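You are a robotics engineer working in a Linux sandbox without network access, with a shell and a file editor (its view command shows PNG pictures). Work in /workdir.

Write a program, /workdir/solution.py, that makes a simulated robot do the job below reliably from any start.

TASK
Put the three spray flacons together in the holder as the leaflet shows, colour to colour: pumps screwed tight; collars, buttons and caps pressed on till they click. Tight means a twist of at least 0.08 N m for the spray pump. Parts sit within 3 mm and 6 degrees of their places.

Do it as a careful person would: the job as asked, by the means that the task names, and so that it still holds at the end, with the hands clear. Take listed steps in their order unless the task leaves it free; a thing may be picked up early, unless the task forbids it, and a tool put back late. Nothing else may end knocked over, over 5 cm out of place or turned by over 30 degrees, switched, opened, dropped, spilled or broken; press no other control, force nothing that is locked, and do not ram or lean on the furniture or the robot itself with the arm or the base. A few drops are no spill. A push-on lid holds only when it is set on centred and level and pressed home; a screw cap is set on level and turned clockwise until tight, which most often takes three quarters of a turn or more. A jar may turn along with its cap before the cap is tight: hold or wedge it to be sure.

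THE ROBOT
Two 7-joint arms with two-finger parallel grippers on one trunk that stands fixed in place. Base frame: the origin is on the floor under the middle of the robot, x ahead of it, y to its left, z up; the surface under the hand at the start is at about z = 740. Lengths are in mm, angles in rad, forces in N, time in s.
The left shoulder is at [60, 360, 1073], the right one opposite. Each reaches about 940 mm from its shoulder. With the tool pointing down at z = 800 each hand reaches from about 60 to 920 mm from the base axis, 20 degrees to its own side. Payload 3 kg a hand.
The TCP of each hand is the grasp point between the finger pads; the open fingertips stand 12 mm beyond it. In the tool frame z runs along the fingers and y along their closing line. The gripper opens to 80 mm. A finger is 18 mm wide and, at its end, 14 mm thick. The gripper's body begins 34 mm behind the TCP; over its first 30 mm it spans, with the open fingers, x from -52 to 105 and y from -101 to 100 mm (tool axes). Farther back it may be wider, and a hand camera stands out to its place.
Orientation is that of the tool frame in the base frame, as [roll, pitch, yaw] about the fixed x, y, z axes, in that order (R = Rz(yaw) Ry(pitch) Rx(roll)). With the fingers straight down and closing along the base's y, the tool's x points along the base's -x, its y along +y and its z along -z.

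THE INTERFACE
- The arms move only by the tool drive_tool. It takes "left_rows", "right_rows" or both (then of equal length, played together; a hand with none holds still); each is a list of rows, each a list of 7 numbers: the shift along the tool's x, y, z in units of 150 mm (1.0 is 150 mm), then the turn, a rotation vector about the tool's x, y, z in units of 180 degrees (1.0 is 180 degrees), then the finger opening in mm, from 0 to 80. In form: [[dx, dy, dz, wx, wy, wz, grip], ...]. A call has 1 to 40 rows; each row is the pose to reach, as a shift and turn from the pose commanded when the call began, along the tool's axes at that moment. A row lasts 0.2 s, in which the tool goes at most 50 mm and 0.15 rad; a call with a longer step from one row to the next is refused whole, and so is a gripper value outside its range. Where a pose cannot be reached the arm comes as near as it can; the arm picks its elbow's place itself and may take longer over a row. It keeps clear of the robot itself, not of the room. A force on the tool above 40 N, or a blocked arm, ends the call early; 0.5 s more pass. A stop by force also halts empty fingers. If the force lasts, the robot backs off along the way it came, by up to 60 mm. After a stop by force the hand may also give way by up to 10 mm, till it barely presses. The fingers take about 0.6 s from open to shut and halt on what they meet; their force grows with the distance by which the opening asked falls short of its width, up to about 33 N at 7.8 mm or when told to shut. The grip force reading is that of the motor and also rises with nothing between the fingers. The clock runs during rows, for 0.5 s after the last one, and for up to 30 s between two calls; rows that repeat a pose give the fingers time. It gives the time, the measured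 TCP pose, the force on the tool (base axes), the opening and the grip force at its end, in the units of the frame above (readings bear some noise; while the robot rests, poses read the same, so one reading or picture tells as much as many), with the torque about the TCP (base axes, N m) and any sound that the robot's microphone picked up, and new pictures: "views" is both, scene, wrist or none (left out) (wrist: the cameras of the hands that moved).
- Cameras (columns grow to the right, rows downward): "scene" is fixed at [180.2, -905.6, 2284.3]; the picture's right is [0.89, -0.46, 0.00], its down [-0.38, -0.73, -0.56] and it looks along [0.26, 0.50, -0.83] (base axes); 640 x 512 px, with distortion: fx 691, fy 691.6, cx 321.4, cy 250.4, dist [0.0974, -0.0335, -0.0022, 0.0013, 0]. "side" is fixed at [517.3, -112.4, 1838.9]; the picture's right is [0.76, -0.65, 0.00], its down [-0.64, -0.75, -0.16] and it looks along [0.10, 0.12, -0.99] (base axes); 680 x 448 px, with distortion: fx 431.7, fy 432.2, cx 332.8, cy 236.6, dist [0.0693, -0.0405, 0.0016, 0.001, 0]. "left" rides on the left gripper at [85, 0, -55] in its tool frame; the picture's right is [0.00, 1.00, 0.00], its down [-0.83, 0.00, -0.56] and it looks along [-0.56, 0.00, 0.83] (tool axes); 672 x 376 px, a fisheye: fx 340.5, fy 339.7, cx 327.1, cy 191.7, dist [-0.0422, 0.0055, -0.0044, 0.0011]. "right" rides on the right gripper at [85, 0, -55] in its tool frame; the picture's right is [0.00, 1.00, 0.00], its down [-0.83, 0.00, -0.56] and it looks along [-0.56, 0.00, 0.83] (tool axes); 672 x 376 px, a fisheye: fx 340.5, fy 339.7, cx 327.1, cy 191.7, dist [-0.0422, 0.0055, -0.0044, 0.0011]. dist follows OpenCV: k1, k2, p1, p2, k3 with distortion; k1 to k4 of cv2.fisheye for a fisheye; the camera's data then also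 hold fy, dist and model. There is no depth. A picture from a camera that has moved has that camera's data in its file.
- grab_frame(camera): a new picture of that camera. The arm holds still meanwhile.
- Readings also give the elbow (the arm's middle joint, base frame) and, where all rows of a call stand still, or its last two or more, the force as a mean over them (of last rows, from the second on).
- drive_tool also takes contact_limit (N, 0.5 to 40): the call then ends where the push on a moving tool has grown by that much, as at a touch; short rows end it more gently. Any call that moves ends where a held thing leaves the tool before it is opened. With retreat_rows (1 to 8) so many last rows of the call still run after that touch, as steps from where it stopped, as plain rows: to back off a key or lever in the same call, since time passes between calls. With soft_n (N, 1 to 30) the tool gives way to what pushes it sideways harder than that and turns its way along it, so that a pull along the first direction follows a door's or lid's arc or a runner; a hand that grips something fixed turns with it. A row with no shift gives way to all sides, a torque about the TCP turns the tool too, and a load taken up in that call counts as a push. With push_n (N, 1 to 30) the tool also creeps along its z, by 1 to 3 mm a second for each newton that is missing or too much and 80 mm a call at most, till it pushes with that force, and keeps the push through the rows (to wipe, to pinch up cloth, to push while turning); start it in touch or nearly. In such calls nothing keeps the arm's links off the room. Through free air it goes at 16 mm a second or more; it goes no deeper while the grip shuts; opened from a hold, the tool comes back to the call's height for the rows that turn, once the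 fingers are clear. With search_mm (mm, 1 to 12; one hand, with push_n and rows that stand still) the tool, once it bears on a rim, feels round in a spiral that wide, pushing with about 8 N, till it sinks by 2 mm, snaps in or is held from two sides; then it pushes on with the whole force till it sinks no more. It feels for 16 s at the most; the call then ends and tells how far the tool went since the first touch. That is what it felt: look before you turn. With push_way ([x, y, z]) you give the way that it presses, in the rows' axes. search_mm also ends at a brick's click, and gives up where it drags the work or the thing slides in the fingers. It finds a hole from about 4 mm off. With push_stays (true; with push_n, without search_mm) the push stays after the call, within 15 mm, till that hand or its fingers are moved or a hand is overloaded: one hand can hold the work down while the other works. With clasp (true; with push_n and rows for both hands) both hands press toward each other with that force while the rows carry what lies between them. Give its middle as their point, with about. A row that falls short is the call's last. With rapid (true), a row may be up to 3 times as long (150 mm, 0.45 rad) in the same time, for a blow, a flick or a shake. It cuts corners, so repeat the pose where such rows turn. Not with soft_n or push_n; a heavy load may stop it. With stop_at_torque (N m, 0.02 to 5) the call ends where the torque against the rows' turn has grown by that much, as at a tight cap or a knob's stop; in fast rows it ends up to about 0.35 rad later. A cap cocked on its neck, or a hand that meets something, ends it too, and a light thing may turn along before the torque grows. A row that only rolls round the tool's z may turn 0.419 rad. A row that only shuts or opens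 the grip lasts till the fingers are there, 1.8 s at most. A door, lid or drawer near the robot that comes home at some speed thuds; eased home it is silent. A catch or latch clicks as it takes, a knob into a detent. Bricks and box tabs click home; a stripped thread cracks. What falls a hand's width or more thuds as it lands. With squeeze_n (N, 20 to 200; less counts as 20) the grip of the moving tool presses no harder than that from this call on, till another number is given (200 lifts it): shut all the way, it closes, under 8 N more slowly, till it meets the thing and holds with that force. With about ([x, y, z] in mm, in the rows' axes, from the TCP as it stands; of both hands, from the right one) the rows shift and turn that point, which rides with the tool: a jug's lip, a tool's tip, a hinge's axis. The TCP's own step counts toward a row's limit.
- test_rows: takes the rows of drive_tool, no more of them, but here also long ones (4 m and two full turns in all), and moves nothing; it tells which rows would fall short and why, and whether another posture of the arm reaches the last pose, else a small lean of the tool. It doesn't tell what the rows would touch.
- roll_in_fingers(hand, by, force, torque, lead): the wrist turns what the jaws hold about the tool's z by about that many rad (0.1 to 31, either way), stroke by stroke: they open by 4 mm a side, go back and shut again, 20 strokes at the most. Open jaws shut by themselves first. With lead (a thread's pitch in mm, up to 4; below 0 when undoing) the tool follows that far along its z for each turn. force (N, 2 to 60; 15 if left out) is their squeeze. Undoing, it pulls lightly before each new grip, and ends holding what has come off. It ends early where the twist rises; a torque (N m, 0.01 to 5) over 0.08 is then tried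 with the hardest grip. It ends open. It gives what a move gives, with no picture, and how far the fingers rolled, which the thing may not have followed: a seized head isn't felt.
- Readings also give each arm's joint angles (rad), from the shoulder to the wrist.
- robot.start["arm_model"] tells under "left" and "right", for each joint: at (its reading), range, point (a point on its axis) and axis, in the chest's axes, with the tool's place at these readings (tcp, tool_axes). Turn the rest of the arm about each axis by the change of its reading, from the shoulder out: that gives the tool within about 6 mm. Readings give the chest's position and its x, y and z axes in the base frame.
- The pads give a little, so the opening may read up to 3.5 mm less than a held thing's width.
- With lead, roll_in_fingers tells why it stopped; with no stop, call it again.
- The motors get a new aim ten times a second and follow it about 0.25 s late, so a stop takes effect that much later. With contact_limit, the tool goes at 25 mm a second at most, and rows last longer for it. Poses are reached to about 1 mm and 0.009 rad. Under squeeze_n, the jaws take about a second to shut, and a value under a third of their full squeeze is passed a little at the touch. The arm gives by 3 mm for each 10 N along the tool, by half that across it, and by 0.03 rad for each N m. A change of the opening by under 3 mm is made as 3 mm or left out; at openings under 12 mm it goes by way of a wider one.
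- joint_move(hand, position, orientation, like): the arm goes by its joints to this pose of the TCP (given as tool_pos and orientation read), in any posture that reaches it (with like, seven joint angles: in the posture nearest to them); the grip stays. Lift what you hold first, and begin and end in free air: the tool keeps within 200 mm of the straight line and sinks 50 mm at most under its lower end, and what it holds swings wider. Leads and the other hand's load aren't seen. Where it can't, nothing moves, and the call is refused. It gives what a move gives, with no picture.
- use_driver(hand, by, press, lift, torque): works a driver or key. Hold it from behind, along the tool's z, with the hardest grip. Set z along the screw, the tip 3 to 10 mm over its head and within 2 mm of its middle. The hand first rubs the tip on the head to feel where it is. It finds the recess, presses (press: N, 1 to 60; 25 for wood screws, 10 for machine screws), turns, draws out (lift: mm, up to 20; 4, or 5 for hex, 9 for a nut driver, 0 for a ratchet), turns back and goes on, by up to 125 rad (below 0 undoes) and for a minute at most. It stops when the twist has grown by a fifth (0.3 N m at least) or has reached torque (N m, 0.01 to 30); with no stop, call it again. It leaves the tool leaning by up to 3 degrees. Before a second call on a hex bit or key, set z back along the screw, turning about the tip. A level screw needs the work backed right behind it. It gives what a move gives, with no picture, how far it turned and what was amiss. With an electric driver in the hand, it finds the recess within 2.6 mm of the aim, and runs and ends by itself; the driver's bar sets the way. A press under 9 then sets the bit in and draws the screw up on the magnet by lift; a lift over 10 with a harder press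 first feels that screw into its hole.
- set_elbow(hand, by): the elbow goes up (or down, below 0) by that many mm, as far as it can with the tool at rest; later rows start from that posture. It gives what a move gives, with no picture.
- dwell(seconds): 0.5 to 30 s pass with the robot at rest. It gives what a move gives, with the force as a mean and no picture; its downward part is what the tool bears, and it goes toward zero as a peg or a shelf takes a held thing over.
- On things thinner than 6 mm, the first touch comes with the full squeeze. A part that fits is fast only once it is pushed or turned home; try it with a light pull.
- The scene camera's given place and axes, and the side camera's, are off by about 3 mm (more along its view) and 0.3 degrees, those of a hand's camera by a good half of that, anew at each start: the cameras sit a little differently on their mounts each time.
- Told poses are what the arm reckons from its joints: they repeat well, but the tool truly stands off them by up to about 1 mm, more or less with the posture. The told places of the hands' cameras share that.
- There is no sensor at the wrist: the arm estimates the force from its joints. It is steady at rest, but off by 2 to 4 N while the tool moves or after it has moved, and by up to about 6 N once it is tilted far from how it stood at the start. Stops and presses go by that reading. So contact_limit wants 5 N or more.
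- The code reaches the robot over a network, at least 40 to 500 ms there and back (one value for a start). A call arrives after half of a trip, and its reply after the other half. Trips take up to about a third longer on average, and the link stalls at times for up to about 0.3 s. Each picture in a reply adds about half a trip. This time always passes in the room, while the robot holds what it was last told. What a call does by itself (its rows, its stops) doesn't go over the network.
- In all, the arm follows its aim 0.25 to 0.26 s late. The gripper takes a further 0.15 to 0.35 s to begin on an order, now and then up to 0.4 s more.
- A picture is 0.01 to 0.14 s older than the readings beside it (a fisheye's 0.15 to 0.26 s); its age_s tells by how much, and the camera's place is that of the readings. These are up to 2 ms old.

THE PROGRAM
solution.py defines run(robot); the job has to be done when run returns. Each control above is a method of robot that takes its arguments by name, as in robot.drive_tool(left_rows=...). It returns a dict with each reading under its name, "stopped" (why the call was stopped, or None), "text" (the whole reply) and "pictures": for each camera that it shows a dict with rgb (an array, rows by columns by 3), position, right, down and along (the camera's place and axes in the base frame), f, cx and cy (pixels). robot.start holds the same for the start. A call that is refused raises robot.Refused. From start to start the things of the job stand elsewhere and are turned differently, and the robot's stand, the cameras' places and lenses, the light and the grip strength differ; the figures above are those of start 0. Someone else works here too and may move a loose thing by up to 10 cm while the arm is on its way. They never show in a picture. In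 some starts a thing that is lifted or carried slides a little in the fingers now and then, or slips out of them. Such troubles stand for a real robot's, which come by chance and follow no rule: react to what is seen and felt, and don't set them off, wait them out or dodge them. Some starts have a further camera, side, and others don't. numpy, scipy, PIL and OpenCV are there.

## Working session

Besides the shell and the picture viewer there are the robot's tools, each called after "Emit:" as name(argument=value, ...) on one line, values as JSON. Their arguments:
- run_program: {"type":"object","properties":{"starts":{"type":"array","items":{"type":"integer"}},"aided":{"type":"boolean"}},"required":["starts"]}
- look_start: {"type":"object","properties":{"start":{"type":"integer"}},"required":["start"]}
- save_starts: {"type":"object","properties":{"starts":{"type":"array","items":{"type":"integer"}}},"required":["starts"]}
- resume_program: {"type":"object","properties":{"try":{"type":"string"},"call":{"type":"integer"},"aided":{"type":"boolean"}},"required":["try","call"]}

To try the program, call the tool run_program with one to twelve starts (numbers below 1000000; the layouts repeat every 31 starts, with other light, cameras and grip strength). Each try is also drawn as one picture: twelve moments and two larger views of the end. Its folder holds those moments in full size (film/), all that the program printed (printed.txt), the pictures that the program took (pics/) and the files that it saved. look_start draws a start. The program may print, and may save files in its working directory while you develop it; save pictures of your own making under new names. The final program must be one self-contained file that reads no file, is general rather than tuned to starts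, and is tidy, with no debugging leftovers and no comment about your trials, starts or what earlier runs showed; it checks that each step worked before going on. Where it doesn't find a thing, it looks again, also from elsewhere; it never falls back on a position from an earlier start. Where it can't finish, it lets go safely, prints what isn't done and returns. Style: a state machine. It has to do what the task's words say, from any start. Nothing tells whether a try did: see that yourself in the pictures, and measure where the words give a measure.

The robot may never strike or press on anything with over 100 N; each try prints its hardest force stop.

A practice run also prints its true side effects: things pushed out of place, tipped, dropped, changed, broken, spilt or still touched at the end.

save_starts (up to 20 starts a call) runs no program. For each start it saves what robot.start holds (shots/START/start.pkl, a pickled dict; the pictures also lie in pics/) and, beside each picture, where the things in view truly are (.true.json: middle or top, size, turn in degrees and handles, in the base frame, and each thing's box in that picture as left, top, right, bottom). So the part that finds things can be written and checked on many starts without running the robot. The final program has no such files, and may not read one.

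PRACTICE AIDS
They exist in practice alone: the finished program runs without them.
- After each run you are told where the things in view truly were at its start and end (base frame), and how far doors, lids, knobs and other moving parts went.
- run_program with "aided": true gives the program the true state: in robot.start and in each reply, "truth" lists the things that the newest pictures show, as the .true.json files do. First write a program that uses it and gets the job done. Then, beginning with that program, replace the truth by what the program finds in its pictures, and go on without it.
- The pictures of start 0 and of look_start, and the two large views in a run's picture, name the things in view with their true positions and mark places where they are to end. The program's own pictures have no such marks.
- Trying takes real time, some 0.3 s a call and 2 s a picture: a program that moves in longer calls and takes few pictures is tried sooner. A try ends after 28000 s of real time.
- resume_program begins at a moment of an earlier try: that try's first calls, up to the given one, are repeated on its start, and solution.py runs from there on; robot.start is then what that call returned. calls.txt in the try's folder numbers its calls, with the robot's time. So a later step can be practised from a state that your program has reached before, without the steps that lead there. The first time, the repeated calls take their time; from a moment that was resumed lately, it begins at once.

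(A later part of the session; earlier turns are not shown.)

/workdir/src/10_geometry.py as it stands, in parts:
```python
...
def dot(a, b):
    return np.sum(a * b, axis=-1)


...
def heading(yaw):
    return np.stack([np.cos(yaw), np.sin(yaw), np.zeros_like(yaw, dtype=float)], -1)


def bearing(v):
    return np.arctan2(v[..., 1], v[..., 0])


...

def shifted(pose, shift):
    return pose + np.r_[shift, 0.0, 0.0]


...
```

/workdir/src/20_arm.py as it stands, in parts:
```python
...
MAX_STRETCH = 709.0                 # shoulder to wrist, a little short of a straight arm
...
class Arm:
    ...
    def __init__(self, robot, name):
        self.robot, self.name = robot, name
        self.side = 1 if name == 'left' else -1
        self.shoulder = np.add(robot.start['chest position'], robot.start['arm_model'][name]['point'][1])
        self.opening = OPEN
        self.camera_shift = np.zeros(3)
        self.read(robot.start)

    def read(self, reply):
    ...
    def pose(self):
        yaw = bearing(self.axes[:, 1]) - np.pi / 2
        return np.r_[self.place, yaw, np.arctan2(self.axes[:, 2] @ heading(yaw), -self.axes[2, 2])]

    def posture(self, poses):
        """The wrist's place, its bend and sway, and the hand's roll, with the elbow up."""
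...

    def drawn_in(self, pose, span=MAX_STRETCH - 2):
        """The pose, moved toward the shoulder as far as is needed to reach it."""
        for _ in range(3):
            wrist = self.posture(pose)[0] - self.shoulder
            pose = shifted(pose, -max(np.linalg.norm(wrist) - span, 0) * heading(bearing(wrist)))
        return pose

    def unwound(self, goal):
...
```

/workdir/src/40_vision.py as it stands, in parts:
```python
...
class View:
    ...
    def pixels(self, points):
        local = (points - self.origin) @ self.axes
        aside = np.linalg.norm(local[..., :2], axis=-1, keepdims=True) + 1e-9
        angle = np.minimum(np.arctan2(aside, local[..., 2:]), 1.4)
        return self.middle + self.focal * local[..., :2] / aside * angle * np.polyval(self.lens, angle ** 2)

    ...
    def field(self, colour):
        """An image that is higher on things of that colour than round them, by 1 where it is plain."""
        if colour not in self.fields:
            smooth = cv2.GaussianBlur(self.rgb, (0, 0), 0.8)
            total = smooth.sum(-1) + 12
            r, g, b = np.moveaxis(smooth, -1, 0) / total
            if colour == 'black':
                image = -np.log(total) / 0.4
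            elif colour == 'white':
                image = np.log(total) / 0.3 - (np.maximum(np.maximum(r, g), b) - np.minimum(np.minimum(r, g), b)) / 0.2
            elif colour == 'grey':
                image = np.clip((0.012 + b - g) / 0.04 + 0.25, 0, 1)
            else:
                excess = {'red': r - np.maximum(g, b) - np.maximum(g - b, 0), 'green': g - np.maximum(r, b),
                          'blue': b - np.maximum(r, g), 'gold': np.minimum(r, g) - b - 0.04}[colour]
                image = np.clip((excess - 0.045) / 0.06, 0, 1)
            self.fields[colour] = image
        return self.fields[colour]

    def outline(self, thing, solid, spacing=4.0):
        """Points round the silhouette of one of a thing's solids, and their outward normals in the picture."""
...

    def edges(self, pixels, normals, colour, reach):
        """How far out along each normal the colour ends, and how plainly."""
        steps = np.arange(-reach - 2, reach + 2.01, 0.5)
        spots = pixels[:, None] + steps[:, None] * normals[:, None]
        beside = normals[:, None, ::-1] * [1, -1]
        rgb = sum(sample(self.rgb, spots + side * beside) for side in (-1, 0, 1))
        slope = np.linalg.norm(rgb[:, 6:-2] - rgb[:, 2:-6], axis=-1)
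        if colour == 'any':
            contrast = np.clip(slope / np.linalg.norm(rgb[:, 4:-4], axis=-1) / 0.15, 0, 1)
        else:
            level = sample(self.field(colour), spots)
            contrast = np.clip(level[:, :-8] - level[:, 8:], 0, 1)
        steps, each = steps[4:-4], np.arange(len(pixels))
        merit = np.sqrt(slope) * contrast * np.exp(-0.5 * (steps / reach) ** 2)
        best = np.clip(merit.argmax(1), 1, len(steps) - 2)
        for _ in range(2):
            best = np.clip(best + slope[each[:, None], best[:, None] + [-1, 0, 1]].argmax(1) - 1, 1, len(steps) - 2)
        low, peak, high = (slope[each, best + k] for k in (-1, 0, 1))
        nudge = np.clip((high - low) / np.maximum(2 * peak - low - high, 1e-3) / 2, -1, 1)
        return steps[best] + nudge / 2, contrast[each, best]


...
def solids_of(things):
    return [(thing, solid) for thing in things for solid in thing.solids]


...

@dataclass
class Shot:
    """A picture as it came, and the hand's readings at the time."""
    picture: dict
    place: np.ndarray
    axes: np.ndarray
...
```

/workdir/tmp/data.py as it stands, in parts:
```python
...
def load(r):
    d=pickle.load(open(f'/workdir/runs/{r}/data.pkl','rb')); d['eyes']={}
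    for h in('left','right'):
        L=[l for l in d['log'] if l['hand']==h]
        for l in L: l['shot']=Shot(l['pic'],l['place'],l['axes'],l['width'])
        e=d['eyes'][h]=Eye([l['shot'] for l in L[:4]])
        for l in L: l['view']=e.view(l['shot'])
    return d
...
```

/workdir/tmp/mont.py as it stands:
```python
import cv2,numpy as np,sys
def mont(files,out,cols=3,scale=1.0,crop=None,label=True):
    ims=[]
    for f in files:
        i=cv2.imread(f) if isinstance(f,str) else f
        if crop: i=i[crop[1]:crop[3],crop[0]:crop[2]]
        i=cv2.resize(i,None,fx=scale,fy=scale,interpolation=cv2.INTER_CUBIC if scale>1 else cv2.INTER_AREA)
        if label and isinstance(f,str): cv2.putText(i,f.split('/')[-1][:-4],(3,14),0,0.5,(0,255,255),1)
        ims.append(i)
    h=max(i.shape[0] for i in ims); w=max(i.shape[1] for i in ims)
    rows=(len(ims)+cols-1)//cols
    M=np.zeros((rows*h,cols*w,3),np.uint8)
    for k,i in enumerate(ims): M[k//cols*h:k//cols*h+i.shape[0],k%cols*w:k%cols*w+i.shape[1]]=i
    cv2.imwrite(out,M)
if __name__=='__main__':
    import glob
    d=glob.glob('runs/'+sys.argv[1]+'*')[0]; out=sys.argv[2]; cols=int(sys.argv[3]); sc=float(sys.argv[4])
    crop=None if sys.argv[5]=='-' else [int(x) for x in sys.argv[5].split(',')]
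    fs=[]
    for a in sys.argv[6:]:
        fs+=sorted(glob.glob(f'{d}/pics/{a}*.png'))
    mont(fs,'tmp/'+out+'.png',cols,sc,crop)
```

View /workdir/start0/pics/000_side.png

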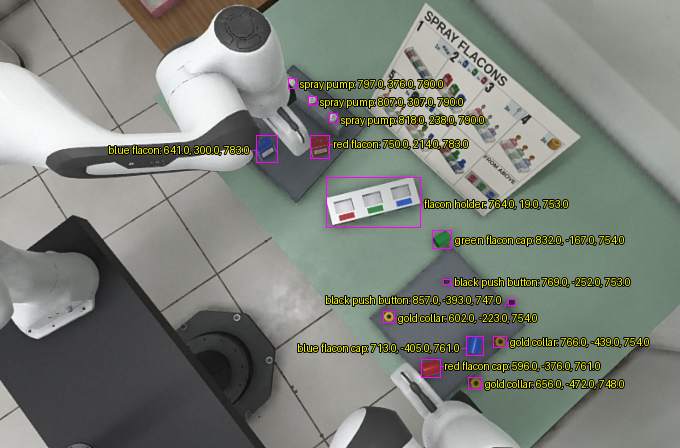

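```bash
cd /workdir && cat tmp/t12.py tmp/t13.py tmp/t6.py; cat > tmp/v1.py <<'E'
from data import *
d=load('017_start3')
ims=[np.clip(l['view'].rgb[:,:,::-1]*1.2,0,255).astype(np.uint8) for l in d['log'] if l['tag'] in('survey',) or str(l['tag']).startswith('s')]
print([ (l['hand'],l['tag']) for l in d['log']])
ims=[np.clip(l['view'].rgb[:,:,::-1]*1.2,0,255).astype(np.uint8) for h in('left','right') for l in [x for x in d['log'] if x['hand']==h][:4]]
cv2.imwrite('/workdir/tmp/a.png',np.vstack([np.hstack(ims[i:i+2]) for i in range(0,8,2)]))
E
cd tmp && OMP_NUM_THREADS=1 python v1.py
```

```text
from data import *
from scipy.optimize import minimize
D=[load(r) for r in RUNS]
def w(u,v): return np.array([1100-v*1.5,720-u*1.5])
TR=[[(310,248,1),(699,265,0)],[(178,254,15),(601,258,1)],[(268,245,2),(665,265,0)],[(274,211,-3),(699,232,0)]]
C=[]
mk=lambda x:[box(x[0],x[1],0,x[2],paint='own')]
for d,T in zip(D,TR):
    for (u,v,a),h in zip(T,('left','right')):
        V=[l['view'] for l in d['log'] if l['hand']==h and l['tag']!='holder']
        t=fitted(Thing('tray','grey',mk([280,262,10]),np.r_[w(u,v),740],turn(UP*a*DEG)),V,[5,5,0,0,0,.1]); C.append((t,V))
def cost(x):
    o=[]
    for t,V in C:
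        t=replace(t,solids=mk(x)); g=np.vstack([outline_gaps(t,v,Screens(solids_of(v.screens)),3) for v in V]); o.append(np.average(np.log(1+(g[:,6]/.7)**2),weights=g[:,7]+1e-6))
    return np.mean(o)
x0=np.array([280,262,10.])
r=minimize(cost,x0,method='Nelder-Mead',options=dict(maxfev=50,initial_simplex=x0+np.vstack([np.zeros(3),np.eye(3)*1.5]))); print(r.x,r.fun)
ims=[]
for k,(t,V) in enumerate(C):
    t=fitted(replace(t,solids=mk(r.x)),V,[5,5,1,0,0,.1]); print(t.centre,np.degrees(bearing(t.axes[:,0])).round(2),t.score.round(2))
    if k in(1,5):
        v=V[4]; L,W,H=r.x
        t2=replace(t,solids=[box(L,W,H,H,paint='x'),box(L-8,W-8,H,H,paint='x'),box(L-8,W-8,6,6,paint='x'),box(L,W,0,0,paint='x')])
        P=t.placed(np.array([-L/2,W/2*.85,5])); ims.append(crop(v,P,60,5,[t2],1.8)); ims.append(crop(v,t.placed(np.array([-L/2,0,5])),60,5,[t2],1.8))
    if k in(0,4):
        d=D[k//2]; pm=np.array([t['centre'] for t in d['truth'] if 'pump' in t['name']],float); yaw=[t['yaw'] for t in d['truth'] if 'pump' in t['name']][0]*DEG
        print('pumps in tray',t.local(pm))
        rk=Thing('rack','',[box(190,36,6,66,paint='x'),box(190,36,66,66,paint='x')],np.r_[pm.mean(0)[:2],740],turn(UP*yaw))
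        ims.append(crop(V[-2],rk.centre+UP*50,200,2,[rk],1.6)[100:700,100:700])
mont(ims,'tmp/a.png',3,1)
from data import *
from scipy.optimize import minimize
import dev
D=[load(r) for r in RUNS]
def w(u,v): return np.array([1100-v*1.5,720-u*1.5])
ims=[]
for d,(a,b),s in zip(D,[((373,120),(655,130)),((288,122),(562,62)),((335,133),(612,87)),((368,88),(644,38))],(6,9,25,3)):
    a,b=w(*a),w(*b); yaw=bearing(a-b)-np.pi/2; V=[l['view'] for l in d['log'] if l['tag']=='survey']
    best=None
    for lean in(15,22,30):
        t=Thing('leaflet','white',[box(300,424,0,0,at=(150,0),paint='own')],np.r_[(a+b)/2,740],turn(UP*yaw)@turn([0,-(90-lean)*DEG,0]))
        t=fitted(t,V,[8,8,.5,0,.2,.1],frame=turn(UP*yaw),reaches=(12,8,4,3))
        if best is None or t.score>best.score: best=t
    t=best; print(t.centre,'yaw',np.degrees(bearing(t.axes[:,1]))-90,'lean',np.degrees(np.arccos(t.axes[2,0])),t.score)
    if s in(6,):
        im=V[2].rgb[:,:,::-1].clip(0,255).astype(np.uint8).copy(); draw(im,V[2],[t]); ims.append(im)
        for cam in('scene','side'):
            c=dev.load(f'shots/{s}','000_'+cam); im=c['rgb'][:,:,::-1].copy(); q=dev.proj(c,t.placed(np.array([[0,-212,0],[300,-212,0],[300,212,0],[0,212,0]])))
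            cv2.polylines(im,[(q*16).astype(np.int32)],True,(0,0,255),1,cv2.LINE_AA,4); m=q.mean(0).astype(int); ims.append(cv2.resize(cv2.getRectSubPix(im,(300,170),tuple(map(float,m))),None,fx=2.2,fy=2.2))
mont(ims,'tmp/a.png',3,1)
import pickle,numpy as np,cv2,sys
sys.path.insert(0,'tmp'); from mont import mont; from dev import proj
from scipy.spatial.transform import Rotation as Rot
np.set_printoptions(precision=3,suppress=True,linewidth=200)
for r in ['016_start6','017_start9','017_start25','017_start3']:
    d=pickle.load(open(f'runs/{r}/data.pkl','rb'))
    for h in('left','right'):
        L=[l for l in d['log'] if l['hand']==h]
        S=np.stack([l['pic']['rgb'] for l in L]).astype(float)
        c=L[0]['pic']; A=L[0]['axes']
        fing=np.median(np.concatenate([S[:4,335:350,135:150],S[:4,335:350,505:520]]).reshape(-1,3),0)
        tb=np.median(S[:4,230:330,250:400].reshape(-1,3),0)
        print(r,h,'cam',A.T@(np.array(c['position'])-L[0]['place']),A.T@np.array(c['along']),A.T@np.array(c['right']),'finger',fing,fing/fing.mean())
        g=fing.mean()/fing
        out={}
        for l in L:
            c=dict(l['pic']);
            for k in('position','right','down','along','dist'): c[k]=np.array(c[k],float)
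            im=cv2.GaussianBlur(c['rgb'].astype(np.float32),(0,0),1)*g
            for t in d['truth']+[dict(name='table',centre=[620,0,740]),dict(name='table',centre=[650,650,740]),dict(name='table',centre=[650,-600,740]),dict(name='tray',centre=[690,-350,746]),dict(name='tray',centre=[690,270,746])]:
                P=np.array(t['centre'],float)
                if 'pump' in t['name']: P[2]=816
                if 'collar' in t['name']: P+=[8,0,6]
                if 'holder' in t['name']: P+=[37*np.cos(np.radians(t['yaw'])),37*np.sin(np.radians(t['yaw'])),13]
                u=proj(c,P).round().astype(int)
                if 30<u[0]<640 and 5<u[1]<270: out.setdefault(t['name'],[]).append(im[u[1],u[0]])
        for k,v in sorted(out.items()):
            v=np.array(v); ch=v/v.sum(1,keepdims=True)
            if r in('017_start9','017_start25') and (h=='right' or 'flacon' in k or 'pump' in k or k in('table','tray')): print('    %-18s n%2d'%(k,len(v)),'med',np.median(v,0).round(),'chroma lo',np.percentile(ch,15,0).round(2),'hi',np.percentile(ch,85,0).round(2),'V',np.percentile(v.mean(1),[5,95]).round())
[('left', 'survey'), ('left', 'survey'), ('left', 'survey'), ('left', 'survey'), ('left', 'holder'), ('left', 'holder'), ('left', 'holder'), ('left', 'holder'), ('left', 'red flacon'), ('left', 'red flacon'), ('left', 'spray pump'), ('left', 'spray pump'), ('right', 'survey'), ('right', 'survey'), ('right', 'survey'), ('right', 'survey'), ('right', 'holder'), ('right', 'holder'), ('right', 'holder'), ('right', 'holder'), ('right', 'gold collar'), ('right', 'gold collar'), ('right', 'black push button'), ('right', 'black push button'), ('right', 'red flacon cap'), ('right', 'red flacon cap'), ('right', 'green flacon cap'), ('right', 'green flacon cap'), ('right', 'black push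 button'), ('right', 'black push button'), ('right', 'blue flacon cap'), ('right', 'blue flacon cap')]
```

View /workdir/tmp/a.png

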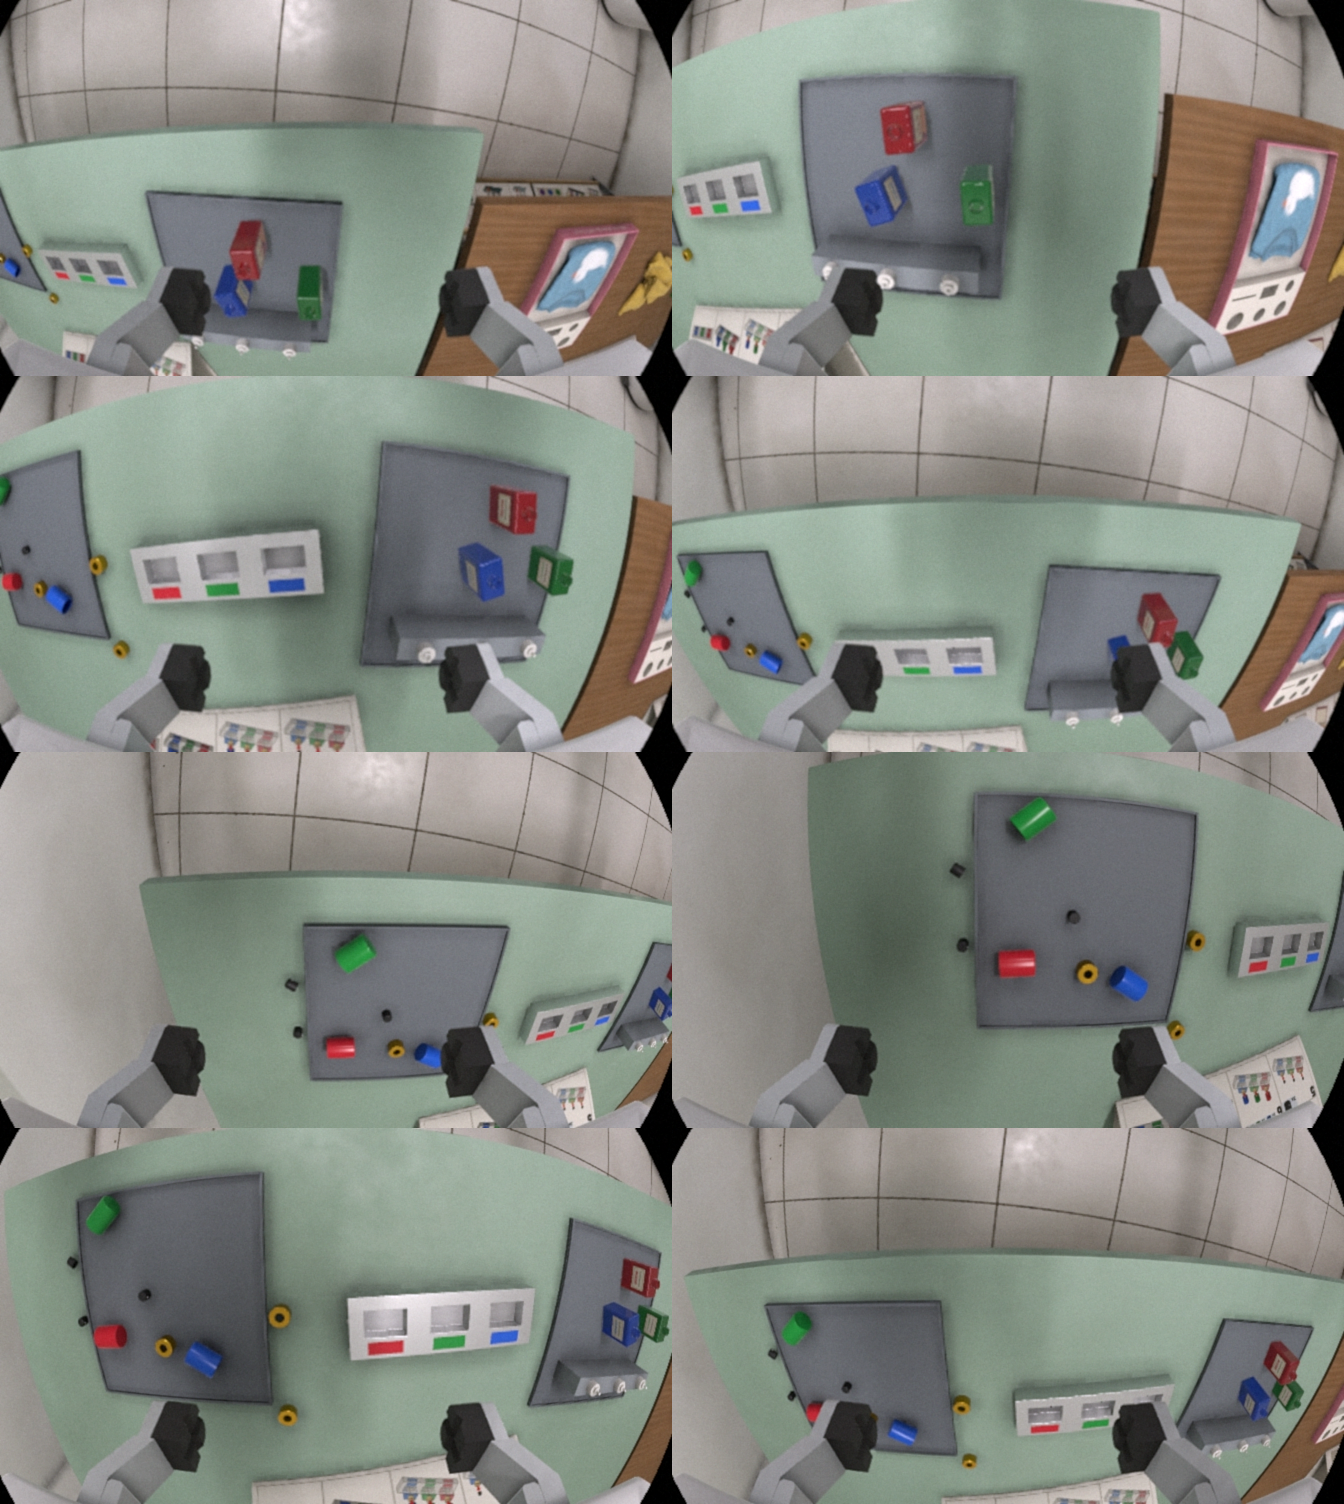

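```bash
cd /workdir && cat tmp/stat.py; python - <<'E'
import json,glob,pickle,numpy as np
np.set_printoptions(precision=1,suppress=True,linewidth=200)
for s in range(31):
    th={}
    for f in glob.glob(f'shots/{s}/pics/*.true.json'):
        for t in json.load(open(f))['things']:
            th[(t['name'],tuple(t['centre']))]=t
    T=list(th.values()); d=pickle.load(open(f'shots/{s}/start.pkl','rb'))
    H=[t for t in T if 'holder' in t['name']][0]
    sh=lambda sd:np.add(d['chest position'],d['arm_model'][sd]['point'][1])
    a=np.radians(H['yaw']); u=np.array([np.cos(a),np.sin(a)]); v=np.array([-u[1],u[0]])
    P=[np.array(H['centre'][:2])+k*75*u+5*v for k in(-1,0,1)]
    small=[t for t in T if t['name'].split()[-1] in('collar','button','cap')]
    xy=np.array([t['centre'][:2] for t in small]); D=np.linalg.norm(xy[:,None]-xy,axis=-1)+1e3*np.eye(len(xy))
    print(s,len(T),'H',H['centre'][:2],H['yaw'],'L',[int(np.linalg.norm(p-sh('left')[:2])) for p in P],'R',[int(np.linalg.norm(p-sh('right')[:2])) for p in P],'small x',xy[:,0].min(),xy[:,0].max(),'y',xy[:,1].min(),xy[:,1].max(),'far',int(np.linalg.norm(xy-sh('right')[:2],axis=1).max()),'mind',int(D.min()),'shz',sh('left')[2].round())
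E
```

```text
import json,glob,sys,pickle,numpy as np
import collections
allt=collections.defaultdict(list)
for s in list(range(34))+[62]:
    th={}
    for f in glob.glob(f'shots/{s}/pics/*.true.json'):
        for t in json.load(open(f))['things']:
            th[(t['name'],tuple(t['centre']))]=t
    d=pickle.load(open(f'shots/{s}/start.pkl','rb'))
    o=[]
    for k in sorted(th):
        t=th[k]
        allt[t['name'].replace('red ','').replace('green ','').replace('blue ','')].append(t['centre']+[t['yaw'],t['tilt']])
        if t['name']=='flacon holder': h=t
        if ('cap' in t['name'] and t['tilt']!=90) or ('cap' not in t['name'] and t['tilt']!=0): o.append((t['name'],t['tilt'],t['centre']))
    print(s,len(th),list(d['pictures'])[3:],d['left_tool_pos'],d['right_tool_pos'],h['centre'],h['yaw'],o)
for k,v in allt.items():
    v=np.array(v); print(k,v.min(0),v.max(0), collections.Counter(v[:,2]))
0 16 H [764.0, 19.0] -26.0 L [707, 782, 857] R [762, 803, 849] small x 548.0 857.0 y -472.0 -167.0 far 797 mind 55 shz 1073.0
1 16 H [701.0, 140.0] -135.0 L [718, 682, 653] R [887, 813, 739] small x 585.0 837.0 y -312.0 -42.0 far 831 mind 64 shz 1073.0
2 16 H [764.0, 50.0] 113.0 L [822, 765, 712] R [803, 809, 822] small x 551.0 826.0 y -449.0 -139.0 far 766 mind 38 shz 1073.0
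3 16 H [775.0, 11.0] 94.0 L [831, 791, 756] R [774, 800, 833] small x 642.0 908.0 y -473.0 -176.0 far 867 mind 53 shz 1073.0
4 16 H [772.0, -24.0] -96.0 L [788, 813, 844] R [832, 791, 755] small x 601.0 903.0 y -474.0 -206.0 far 856 mind 76 shz 1073.0
5 16 H [741.0, 145.0] -135.0 L [755, 718, 687] R [922, 848, 774] small x 547.0 841.0 y -253.0 -45.0 far 805 mind 52 shz 1073.0
6 16 H [712.0, -11.0] 142.0 L [823, 749, 675] R [768, 734, 707] small x 544.0 855.0 y -472.0 -171.0 far 807 mind 50 shz 1073.0
7 16 H [734.0, -50.0] -78.0 L [743, 792, 845] R [766, 746, 733] small x 602.0 822.0 y -524.0 -227.0 far 773 mind 32 shz 1073.0
8 16 H [698.0, 64.0] 40.0 L [670, 698, 733] R [690, 765, 839] small x 624.0 862.0 y -367.0 -62.0 far 815 mind 46 shz 1073.0
9 16 H [668.0, 145.0] 123.0 L [703, 641, 583] R [780, 785, 797] small x 545.0 833.0 y -289.0 -26.0 far 841 mind 39 shz 1073.0
10 16 H [763.0, 46.0] 52.0 L [750, 765, 786] R [740, 809, 880] small x 568.0 797.0 y -359.0 -130.0 far 764 mind 64 shz 1073.0
11 16 H [713.0, 106.0] -9.0 L [626, 699, 773] R [754, 805, 860] small x 580.0 858.0 y -367.0 -68.0 far 841 mind 35 shz 1073.0
12 16 H [714.0, -54.0] -113.0 L [770, 778, 794] R [782, 725, 671] small x 594.0 949.0 y -437.0 -222.0 far 889 mind 48 shz 1073.0
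13 16 H [714.0, 20.0] -47.0 L [668, 738, 809] R [748, 761, 781] small x 597.0 838.0 y -420.0 -141.0 far 780 mind 43 shz 1073.0
14 16 H [753.0, -44.0] -178.0 L [868, 804, 742] R [829, 759, 690] small x 554.0 862.0 y -464.0 -217.0 far 810 mind 63 shz 1073.0
15 16 H [760.0, 33.0] -161.0 L [831, 776, 724] R [876, 802, 728] small x 572.0 858.0 y -401.0 -126.0 far 798 mind 52 shz 1073.0
16 16 H [745.0, 55.0] 11.0 L [686, 746, 809] R [732, 802, 873] small x 564.0 796.0 y -422.0 -169.0 far 760 mind 32 shz 1073.0
17 16 H [736.0, -26.0] 169.0 L [851, 780, 709] R [812, 750, 692] small x 561.0 859.0 y -485.0 -151.0 far 807 mind 52 shz 1073.0
18 16 H [682.0, 10.0] 39.0 L [684, 708, 740] R [648, 722, 797] small x 613.0 856.0 y -459.0 -175.0 far 799 mind 38 shz 1073.0
19 16 H [690.0, 217.0] -168.0 L [716, 648, 581] R [917, 851, 787] small x 619.0 830.0 y -321.0 -102.0 far 800 mind 50 shz 1073.0
20 16 H [702.0, 37.0] 72.0 L [728, 713, 706] R [695, 751, 810] small x 671.0 903.0 y -423.0 -138.0 far 842 mind 68 shz 1073.0
21 16 H [777.0, 51.0] 38.0 L [743, 776, 815] R [751, 825, 899] small x 588.0 910.0 y -350.0 -154.0 far 873 mind 45 shz 1073.0
22 16 H [806.0, 79.0] 146.0 L [869, 796, 723] R [896, 861, 831] small x 601.0 883.0 y -369.0 -112.0 far 840 mind 42 shz 1073.0
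23 16 H [756.0, 55.0] -21.0 L [684, 759, 834] R [770, 814, 862] small x 591.0 838.0 y -468.0 -168.0 far 801 mind 44 shz 1073.0
24 16 H [716.0, 136.0] 43.0 L [656, 688, 727] R [747, 821, 896] small x 572.0 811.0 y -298.0 -34.0 far 818 mind 51 shz 1073.0
25 16 H [686.0, 37.0] 130.0 L [772, 702, 633] R [749, 736, 730] small x 536.0 857.0 y -452.0 -132.0 far 828 mind 45 shz 1073.0
26 16 H [722.0, -39.0] -152.0 L [818, 777, 741] R [810, 735, 660] small x 568.0 861.0 y -514.0 -273.0 far 801 mind 38 shz 1073.0
27 16 H [794.0, 34.0] 95.0 L [837, 798, 765] R [801, 828, 861] small x 567.0 857.0 y -414.0 -138.0 far 827 mind 37 shz 1073.0
28 16 H [752.0, 127.0] 142.0 L [799, 728, 657] R [866, 841, 822] small x 531.0 864.0 y -325.0 -52.0 far 860 mind 71 shz 1073.0
29 16 H [740.0, 42.0] -82.0 L [716, 754, 798] R [826, 794, 769] small x 532.0 861.0 y -418.0 -127.0 far 829 mind 46 shz 1073.0
30 16 H [759.0, 76.0] 19.0 L [696, 751, 809] R [752, 824, 898] small x 547.0 872.0 y -384.0 -218.0 far 824 mind 60 shz 1073.0
```

```bash
cd /workdir && ls -la exp runs && for f in $(ls -t exp/*.py | sed -n '2,7p'); do echo "#### $f"; cat $f | cut -c1-220; done | head -150
```

```text
exp:
total 48
drwxr-xr-x 2 agent agent 4096 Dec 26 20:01 .
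drwxr-xr-x 9 agent agent 4096 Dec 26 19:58 ..
-rw-r--r-- 1 agent agent 2321 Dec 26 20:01 c1.py
-rw-r--r-- 1 agent agent 1415 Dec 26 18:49 e1.py
-rw-r--r-- 1 agent agent 1309 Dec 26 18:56 e2.py
-rw-r--r-- 1 agent agent  615 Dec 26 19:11 e3.py
-rw-r--r-- 1 agent agent 1130 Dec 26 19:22 e4.py
-rw-r--r-- 1 agent agent  871 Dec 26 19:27 e5.py
-rw-r--r-- 1 agent agent 1341 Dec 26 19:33 e6.py
-rw-r--r-- 1 agent agent 1234 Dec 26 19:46 e7.py
-rw-r--r-- 1 agent agent 1062 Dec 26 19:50 e8.py
-rw-r--r-- 1 agent agent 2974 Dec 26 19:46 lib.py

runs:
total 88
drwxr-xr-x 22 agent agent 4096 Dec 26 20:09 .
drwxr-xr-x  9 agent agent 4096 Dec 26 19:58 ..
drwxr-xr-x  3 agent agent 4096 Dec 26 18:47 003_start7
drwxr-xr-x  4 agent agent 4096 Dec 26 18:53 004_start0
drwxr-xr-x  4 agent agent 4096 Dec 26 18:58 005_start1
drwxr-xr-x  4 agent agent 4096 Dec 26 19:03 006_start1
drwxr-xr-x  4 agent agent 4096 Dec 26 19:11 007_start1
drwxr-xr-x  4 agent agent 4096 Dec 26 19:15 008_start1
drwxr-xr-x  4 agent agent 4096 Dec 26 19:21 009_start1
drwxr-xr-x  4 agent agent 4096 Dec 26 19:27 010_start1
drwxr-xr-x  4 agent agent 4096 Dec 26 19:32 011_start1
drwxr-xr-x  4 agent agent 4096 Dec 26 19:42 012_start1
drwxr-xr-x  4 agent agent 4096 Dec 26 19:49 013_start1
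drwxr-xr-x  4 agent agent 4096 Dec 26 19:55 014_start1
drwxr-xr-x  4 agent agent 4096 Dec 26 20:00 015_start25
drwxr-xr-x  4 agent agent 4096 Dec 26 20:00 015_start3
drwxr-xr-x  4 agent agent 4096 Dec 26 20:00 015_start6
drwxr-xr-x  4 agent agent 4096 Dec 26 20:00 015_start9
drwxr-xr-x  4 agent agent 4096 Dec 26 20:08 016_start6
drwxr-xr-x  4 agent agent 4096 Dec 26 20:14 017_start25
drwxr-xr-x  4 agent agent 4096 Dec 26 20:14 017_start3
drwxr-xr-x  4 agent agent 4096 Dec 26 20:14 017_start9
#### exp/e8.py
def run(robot):
    b=B(robot); h='left'; b.g[h]=30
    def tr():
        b.up(robot.grab_frame(camera=h)); print('   ',[ (t['centre'],t['yaw'],t['tilt']) for t in b.last['truth'] if t['name'] in('spray pump','green flacon','flacon holder') and t['centre'][1]<300])
    P=np.array([704.6,136.7,0])
    b.go(h,P+[0,0,900]); b.jm(h,P+[0,0,900],ori(70*D),like=[0.3,0.8,0,1.2,0,0.8,1.5])
    b.go(h,P+[0,0,850],ori(70*D)); b.go(h,P+[0,0,826.5],ori(70*D),step=5); b.go(h,P+[0,0,826.5],ori(70*D))
    def turn(a,n,**kw):
        b.up(robot.drive_tool(left_rows=[[0,0,0,0,0,a*i/n/np.pi,b.g[h]] for i in range(1,n+1)],**kw))
        l=b.last; print(l[h+'_moment'][2],l.get('heard') or '',end=' ')
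    for k in range(4): turn(0.15,3)
    for sq in(20,30,200):
        b.grip(h,0,squeeze_n=sq); print('\ngrip',b.last[h+'_gripper_force'])
        for k in range(5): turn(0.15,3)
        tr()
    b.grip(h,34)
    for k in range(3): turn(0.15,3)
    for tq in (0.2,0.4,0.8):
        b.up(robot.roll_in_fingers(hand=h,by=1.0,force=15,lead=3,torque=tq)); b.st(h,'roll'); tr()
#### exp/e7.py
def run(robot):
    b=B(robot); h='left'; b.g[h]=30
    def tr():
        b.up(robot.grab_frame(camera=h)); print('   ',[ (t['centre'],t['yaw'],t['tilt']) for t in b.last['truth'] if t['name'] in('spray pump','green flacon','flacon holder') and t['centre'][1]<300])
    o=robot.test_rows(left_rows=[[0,0,-0.3,0,0,0,30],[-2.5,0,-0.3,0,0,0,30],[0,0,-0.3,0,0,0.9,30]]); print({k:v for k,v in o.items()})
    P=np.array([704.6,136.7,0])
    b.grip(h,34); b.go(h,P+[0,0,900]); b.jm(h,P+[0,0,900],ori(20*D,20*D),like=[0.3,0.8,0,1.2,0,0.8,0.7])
    b.go(h,P+[0,0,850],ori(20*D,20*D)); b.go(h,P+[0,0,827.5],ori(20*D,20*D),step=5); b.go(h,P+[0,0,827.5],ori(20*D,20*D))
    b.grip(h,0,squeeze_n=20); b.st(h,'grip')
    def turn(a,n,**kw):
        p,R=b.pose(h); w=R.T@[0,0,1.]
        b.up(robot.drive_tool(left_rows=[[0,0,0]+list(w*a*i/n/np.pi)+[0] for i in range(1,n+1)],**kw))
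        l=b.last; print('turn',a,b.pose(h)[0],round(Rot.from_matrix(b.pose(h)[1]@R.T).as_rotvec()[2],3),l[h+'_wrist_force'],l[h+'_moment'],l[h+'_gripper_force'],l.get('heard'),(l['stopped'] or '')[:60])
    turn(0.5,10); tr()
    for k in range(9): turn(-0.12,3)
    tr()
    b.grip(h,0,squeeze_n=200); b.st(h,'hard')
    for k in range(5): turn(-0.12,3)
    tr()
#### exp/lib.py
import numpy as np, cv2, json, pickle
from scipy.spatial.transform import Rotation as Rot
np.set_printoptions(precision=2, suppress=True, linewidth=200)
def Rz(a): return Rot.from_rotvec([0,0,a]).as_matrix()
def Ry(a): return Rot.from_rotvec([0,a,0]).as_matrix()
def Rx(a): return Rot.from_rotvec([a,0,0]).as_matrix()
DOWN=np.diag([-1.,1,-1])
D=np.pi/180
def ori(yaw=0,tilt=0):
    """tilt>0: fingers point away from camera side (camera side lower)"""
    return Rz(yaw)@Ry(-tilt)@DOWN
CAM=np.array([85.,0,-55])
class B:
    def __init__(s,robot):
        s.r=robot; s.last=dict(robot.start); s.g={h:min(80,s.last[h+'_grip_width']) for h in('left','right')}
        s.truth=robot.start.get('truth')
    def up(s,o):
        s.last.pop("heard",None); s.last.update(o); return o
    def pose(s,h):
        return np.array(s.last[h+'_tool_pos']),Rot.from_euler('xyz',s.last[h+'_orientation']).as_matrix()
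    def go(s,h,p=None,R=None,g=None,step=45,rstep=0.14,hold=0,**kw):
        p0,R0=s.pose(h)
        p=p0 if p is None else np.array(p,float); R=R0 if R is None else R
        if g is not None: s.g[h]=g
        d=R0.T@(p-p0); w=Rot.from_matrix(R0.T@R).as_rotvec()
        n=int(max(1,np.ceil(np.linalg.norm(d)/step),np.ceil(np.linalg.norm(w)/rstep)))
        n=min(n,40-hold)
        rows=[list(d*min(i,n)/n/150)+list(w*min(i,n)/n/np.pi)+[s.g[h]] for i in range(1,n+1+hold)]
        return s.up(s.r.drive_tool(**{h+'_rows':rows},**kw))
    def grip(s,h,g,n=1,**kw):
        s.g[h]=g
        return s.up(s.r.drive_tool(**{h+'_rows':[[0]*6+[g]]*n},**kw))
    def jm(s,h,p,R,**kw):
        return s.up(s.r.joint_move(hand=h,position=list(map(float,p)),orientation=list(Rot.from_matrix(R).as_euler('xyz')),**kw))
    def pic(s,c):
        o=s.r.grab_frame(camera=c); return o['pictures'][c]
    def st(s,h,tag=''):
        l=s.last
        print(tag,'t',l['time'],h,l[h+'_tool_pos'],l[h+'_orientation'],'F',l[h+'_wrist_force'],'M',l[h+'_moment'],'w',l[h+'_grip_width'],l[h+'_gripper_force'],'stop',l['stopped'])
        extra=[x for x in l['text'].split('\n') if not x.startswith(('time','left_','right_','chest'))]
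        if extra: print('    ',extra)
    def look(s,h,target,dist,yaw,tilt):
        R=ori(yaw,tilt); al=R@np.array([-0.56,0,0.83])
        p=np.array(target)-al*dist-R@CAM
        return p,R
def st(s,h,tag=''):
    l=s.last; p,R=s.pose(h)
    extra=[x for x in l['text'].split('\n') if not x.startswith(('time','left_','right_','chest','pictures','truth')) and 'joints allow' not in x]
    print(tag,'t%.0f'%l['time'],p,'F',l[h+'_wrist_force'],'M',l[h+'_moment'],'w',l[h+'_grip_width'],l[h+'_gripper_force'],' '.join(extra)[:330])
B.st=st
def T(b,name,near=None):
    c=[t for t in b.truth if t['name']==name]
    if near is not None: c.sort(key=lambda t:np.linalg.norm(np.array(t['centre'][:2])-near[:2]))
    return np.array(c[0]['centre']),c[0]['yaw']*D
def wrap(a,per=2*np.pi): return (a+per/2)%per-per/2
def exact(b,h,p,R):
    b.go(h,p,R); b.go(h,p,R)
#### exp/e6.py
def run(robot):
    b=B(robot); h='right'; b.g[h]=0
    def tr(names):
        b.up(robot.grab_frame(camera=h)); print([ (t['centre'],t['yaw'],t['tilt']) for t in b.last['truth'] if t['name'] in names and 60<t['centre'][1]<300])
    P=np.array([704.7,136.6,0]); R=ori(25*D,15*D)
    way=list(R.T@[0,0,-1.0])
    def probe(z0,z1,offs):
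        for d in offs:
            Q=P+Rz(25*D)@[d[0],d[1],0]
            exact(b,h,Q+[0,0,z0],R)
            b.go(h,Q+[0,0,z1],R,step=2,contact_limit=5)
            print(d,Rz(-25*D)@(b.pose(h)[0]-P),Rz(-25*D)@b.last[h+'_wrist_force'],b.last.get('heard'),bool(b.last['stopped']))
            b.go(h,b.pose(h)[0]+[0,0,15],R,step=5)
    probe(845,822,[(0,3.5),(0,-3.5),(3.5,0),(0,2.5),(2.5,0),(-2.5,0),(0,1.5),(0,-1.5),(1.5,0)])
    tr(['gold collar','flacon holder'])
    exact(b,h,P+[0,0,845],R); b.go(h,P+[0,0,822],R,step=2,contact_limit=5)
    b.grip(h,0,10,push_n=28,push_way=way,soft_n=3); b.st(h,'soft')
    tr(['gold collar','flacon holder'])
    b.grip(h,45); b.go(h,P+[0,0,880],R)
    C=[720,-159]
    b.go(h,C+[880],R,g=45); b.go(h,C+[775],R); b.go(h,C+[762],R,step=5); b.grip(h,0); b.st(h,'grip')
    b.go(h,C+[880],R); b.go(h,P+[0,0,880],R)
    probe(856,846.5,[(0,3.5),(3.5,0),(0,2.5),(0,-2.5),(2.5,0),(-2.5,0),(0,1.5),(0,-1.5),(1.5,0),(-1.5,0)])
    tr(['black push button','flacon holder'])
#### exp/e5.py
def run(robot):
    b=B(robot); h='right'; b.g[h]=0
    def tr(names):
        b.up(robot.grab_frame(camera=h)); print([ (t['name'],t['centre'],t['yaw'],t['tilt']) for t in b.last['truth'] if t['name'] in names and 60<t['centre'][1]<300])
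    P=np.array([704.7,136.6,0]); R=ori(25*D,15*D)
    way=list(R.T@[0,0,-1.0])
    def press(name):
        for f in (6,10,14,18,22,26,30):
            b.grip(h,0,5,push_n=f,push_way=way); b.st(h,'push%d'%f)
        tr([name,'flacon holder'])
        b.grip(h,45); b.go(h,P+[0,0,880],R); tr([name])
    b.st(h)
    press('gold collar')
    C=[720,-159]
    b.go(h,C+[880],R,g=45); b.go(h,C+[775],R); b.go(h,C+[762],R,step=5); b.grip(h,0); b.st(h,'grip')
    b.go(h,C+[880],R); b.go(h,P+[0,0,880],R); exact(b,h,P+[0,0,855],R); b.pic(h)
    b.go(h,P+[0,0,835],R,step=3,contact_limit=5); b.st(h,'touch')
    press('black push button')
#### exp/e4.py
def run(robot):
    b=B(robot); h='right'
    b.jm('left',[400,600,1050],ori(),like=[-0.5,-0.2,0,2.2,0,1.1,-0.5]); b.st('left')
    def tr(names):
        b.up(robot.grab_frame(camera=h)); print([ (t['name'],t['centre'],t['yaw'],t['tilt']) for t in b.last['truth'] if t['name'] in names and 60<t['centre'][1]<300])
    P=np.array([704.7,136.6,0]); R=ori(25*D,15*D)
    for name,C,zg,z0,z1 in (('gold collar',[714,-234],761,845,820),('black push button',[720,-159],761,853,832)):
```

View /workdir/tmp/leaf.png

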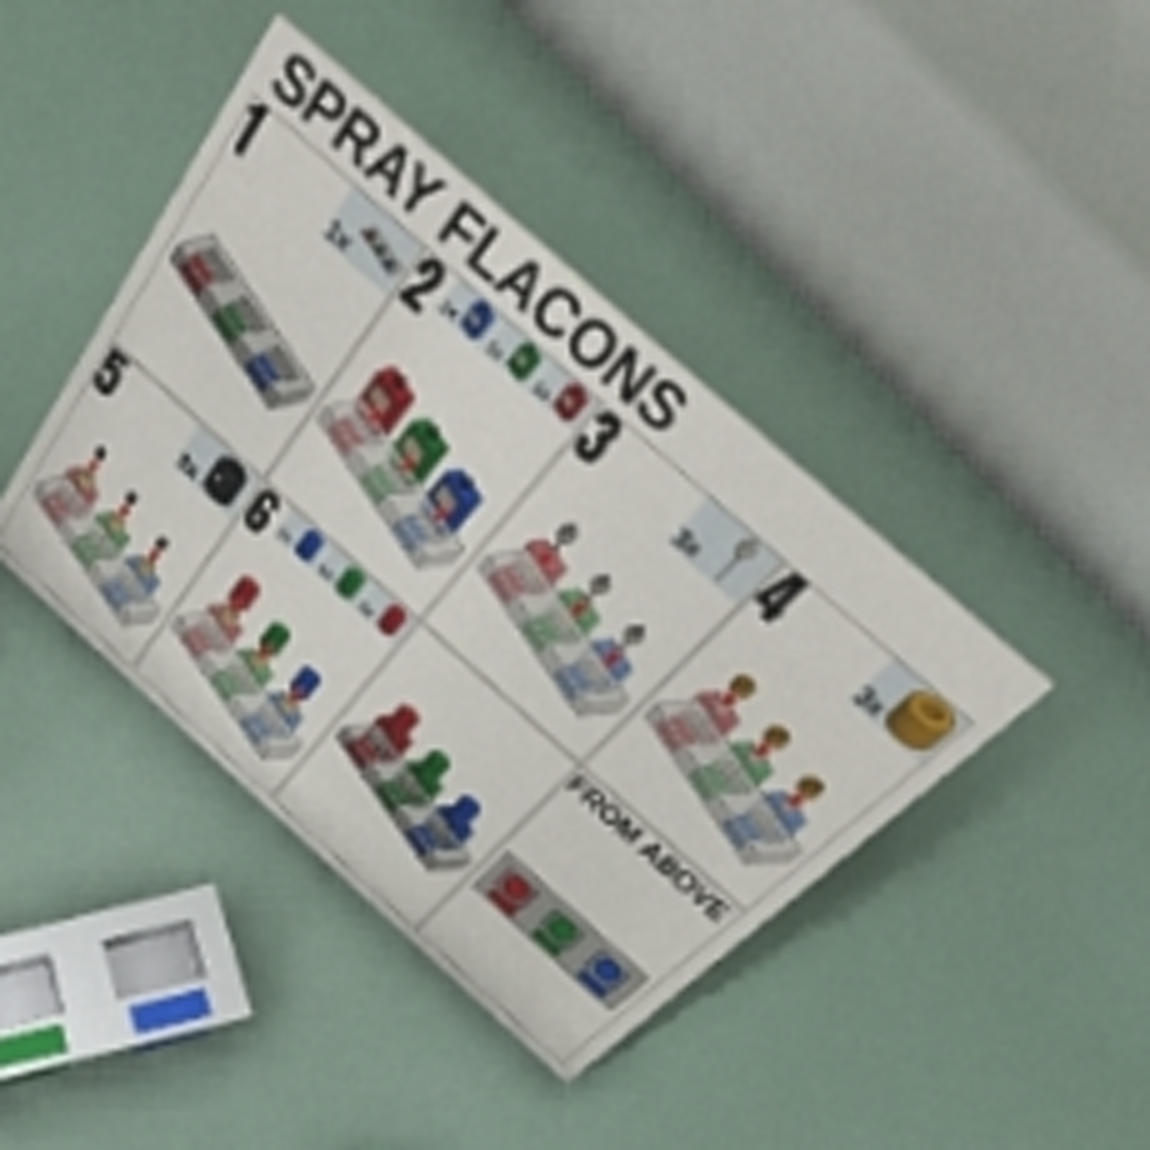

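```bash
cd /workdir && python - <<'E'
import re
p='src/20_arm.py'; s=open(p).read()
s=s.replace("        self.camera_shift = np.zeros(3)\n","")
s=s.replace('''    def drawn_in(self, pose, span=MAX_STRETCH - 2):
        """The pose, moved toward the shoulder as far as is needed to reach it."""
        for _ in range(3):
            wrist = self.posture(pose)[0] - self.shoulder
            pose = shifted(pose, -max(np.linalg.norm(wrist) - span, 0) * heading(bearing(wrist)))
        return pose
''','''    def drawn_in(self, poses, span=MAX_STRETCH - 2):
        """The poses, moved toward the shoulder as far as is needed to reach them."""
        for _ in range(3):
            wrist = self.posture(poses)[0] - self.shoulder
            excess = np.maximum(np.linalg.norm(wrist, axis=-1, keepdims=True) - span, 0)
            poses = shifted(poses, -excess * heading(bearing(wrist)))
        return poses
''')
open(p,'w').write(s)
p='src/10_geometry.py'; s=open(p).read()
s=s.replace('''def shifted(pose, shift):
    return pose + np.r_[shift, 0.0, 0.0]
''','''def tool_pose(place, axes):
    """The pose that comes nearest to a tool frame, for one frame or an array of them."""
    yaw = bearing(axes[..., 1]) - np.pi / 2
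    tilt = np.arctan2(dot(axes[..., 2], heading(yaw)), -axes[..., 2, 2])
    return np.concatenate([place, np.stack([yaw, tilt], -1)], -1)


def shifted(pose, shift):
    return pose + shift @ np.eye(3, 5)
''')
open(p,'w').write(s)
p='src/20_arm.py'; s=open(p).read()
s=s.replace('''        yaw = bearing(self.axes[:, 1]) - np.pi / 2
        return np.r_[self.place, yaw, np.arctan2(self.axes[:, 2] @ heading(yaw), -self.axes[2, 2])]
''','''        return tool_pose(self.place, self.axes)
''')
open(p,'w').write(s)
p='src/40_vision.py'; s=open(p).read()
s=s.replace("image = np.clip((0.012 + b - g) / 0.04 + 0.25, 0, 1)","image = np.clip((0.032 - g + (r + b) / 2) / 0.03, 0, 1)")
s=s.replace('''    def edges(self''','''    def unhidden(self, pairs):
        """An image that is 1 where neither the hand nor these solids of things cover the picture."""
        mask = np.zeros(self.rgb.shape[:2], np.uint8)
        for thing, solid in [*solids_of(self.screens), *pairs]:
            cv2.fillPoly(mask, [np.int32(np.round(self.pixels(self.outline(thing, solid)[0])))], 1)
        return np.float32(1 - cv2.dilate(mask, np.ones((5, 5), np.uint8)))

    def edges(self''')
s=s.replace("\n\n\n\n@dataclass","\n\n\n@dataclass")
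open(p,'w').write(s)
E
python - <<'E'
import sys; sys.path.insert(0,'/workdir/tmp')
from mont import mont
import glob
print(sorted(glob.glob('/workdir/runs/00[5-8]*/pics/*.png'))[:70])
E
```

```text
['/workdir/runs/005_start1/pics/000_left.png', '/workdir/runs/005_start1/pics/000_right.png', '/workdir/runs/005_start1/pics/000_scene.png', '/workdir/runs/005_start1/pics/000_side.png', '/workdir/runs/006_start1/pics/000_left.png', '/workdir/runs/006_start1/pics/000_right.png', '/workdir/runs/006_start1/pics/000_scene.png', '/workdir/runs/006_start1/pics/000_side.png', '/workdir/runs/006_start1/pics/013_left.png', '/workdir/runs/006_start1/pics/018_left.png', '/workdir/runs/006_start1/pics/031_left.png', '/workdir/runs/006_start1/pics/036_left.png', '/workdir/runs/006_start1/pics/048_left.png', '/workdir/runs/006_start1/pics/053_left.png', '/workdir/runs/006_start1/pics/058_left.png', '/workdir/runs/006_start1/pics/061_left.png', '/workdir/runs/006_start1/pics/065_right.png', '/workdir/runs/006_start1/pics/071_left.png', '/workdir/runs/006_start1/pics/074_left.png', '/workdir/runs/007_start1/pics/077_left.png', '/workdir/runs/007_start1/pics/080_left.png', '/workdir/runs/007_start1/pics/083_left.png', '/workdir/runs/007_start1/pics/086_left.png', '/workdir/runs/008_start1/pics/087_left.png', '/workdir/runs/008_start1/pics/090_left.png', '/workdir/runs/008_start1/pics/092_left.png']
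```

```bash
cd /workdir && python - <<'E'
import sys; sys.path.insert(0,'/workdir/tmp')
from mont import mont
import glob
f=[f'/workdir/runs/006_start1/pics/{n}.png' for n in('018_left','053_left','058_left','061_left','065_right')]+sorted(glob.glob('/workdir/runs/009*/pics/*.png'))[:3]
mont(f,'tmp/a.png',4,1.3,(190,90,470,376))
E
```

```text
(no output)
```

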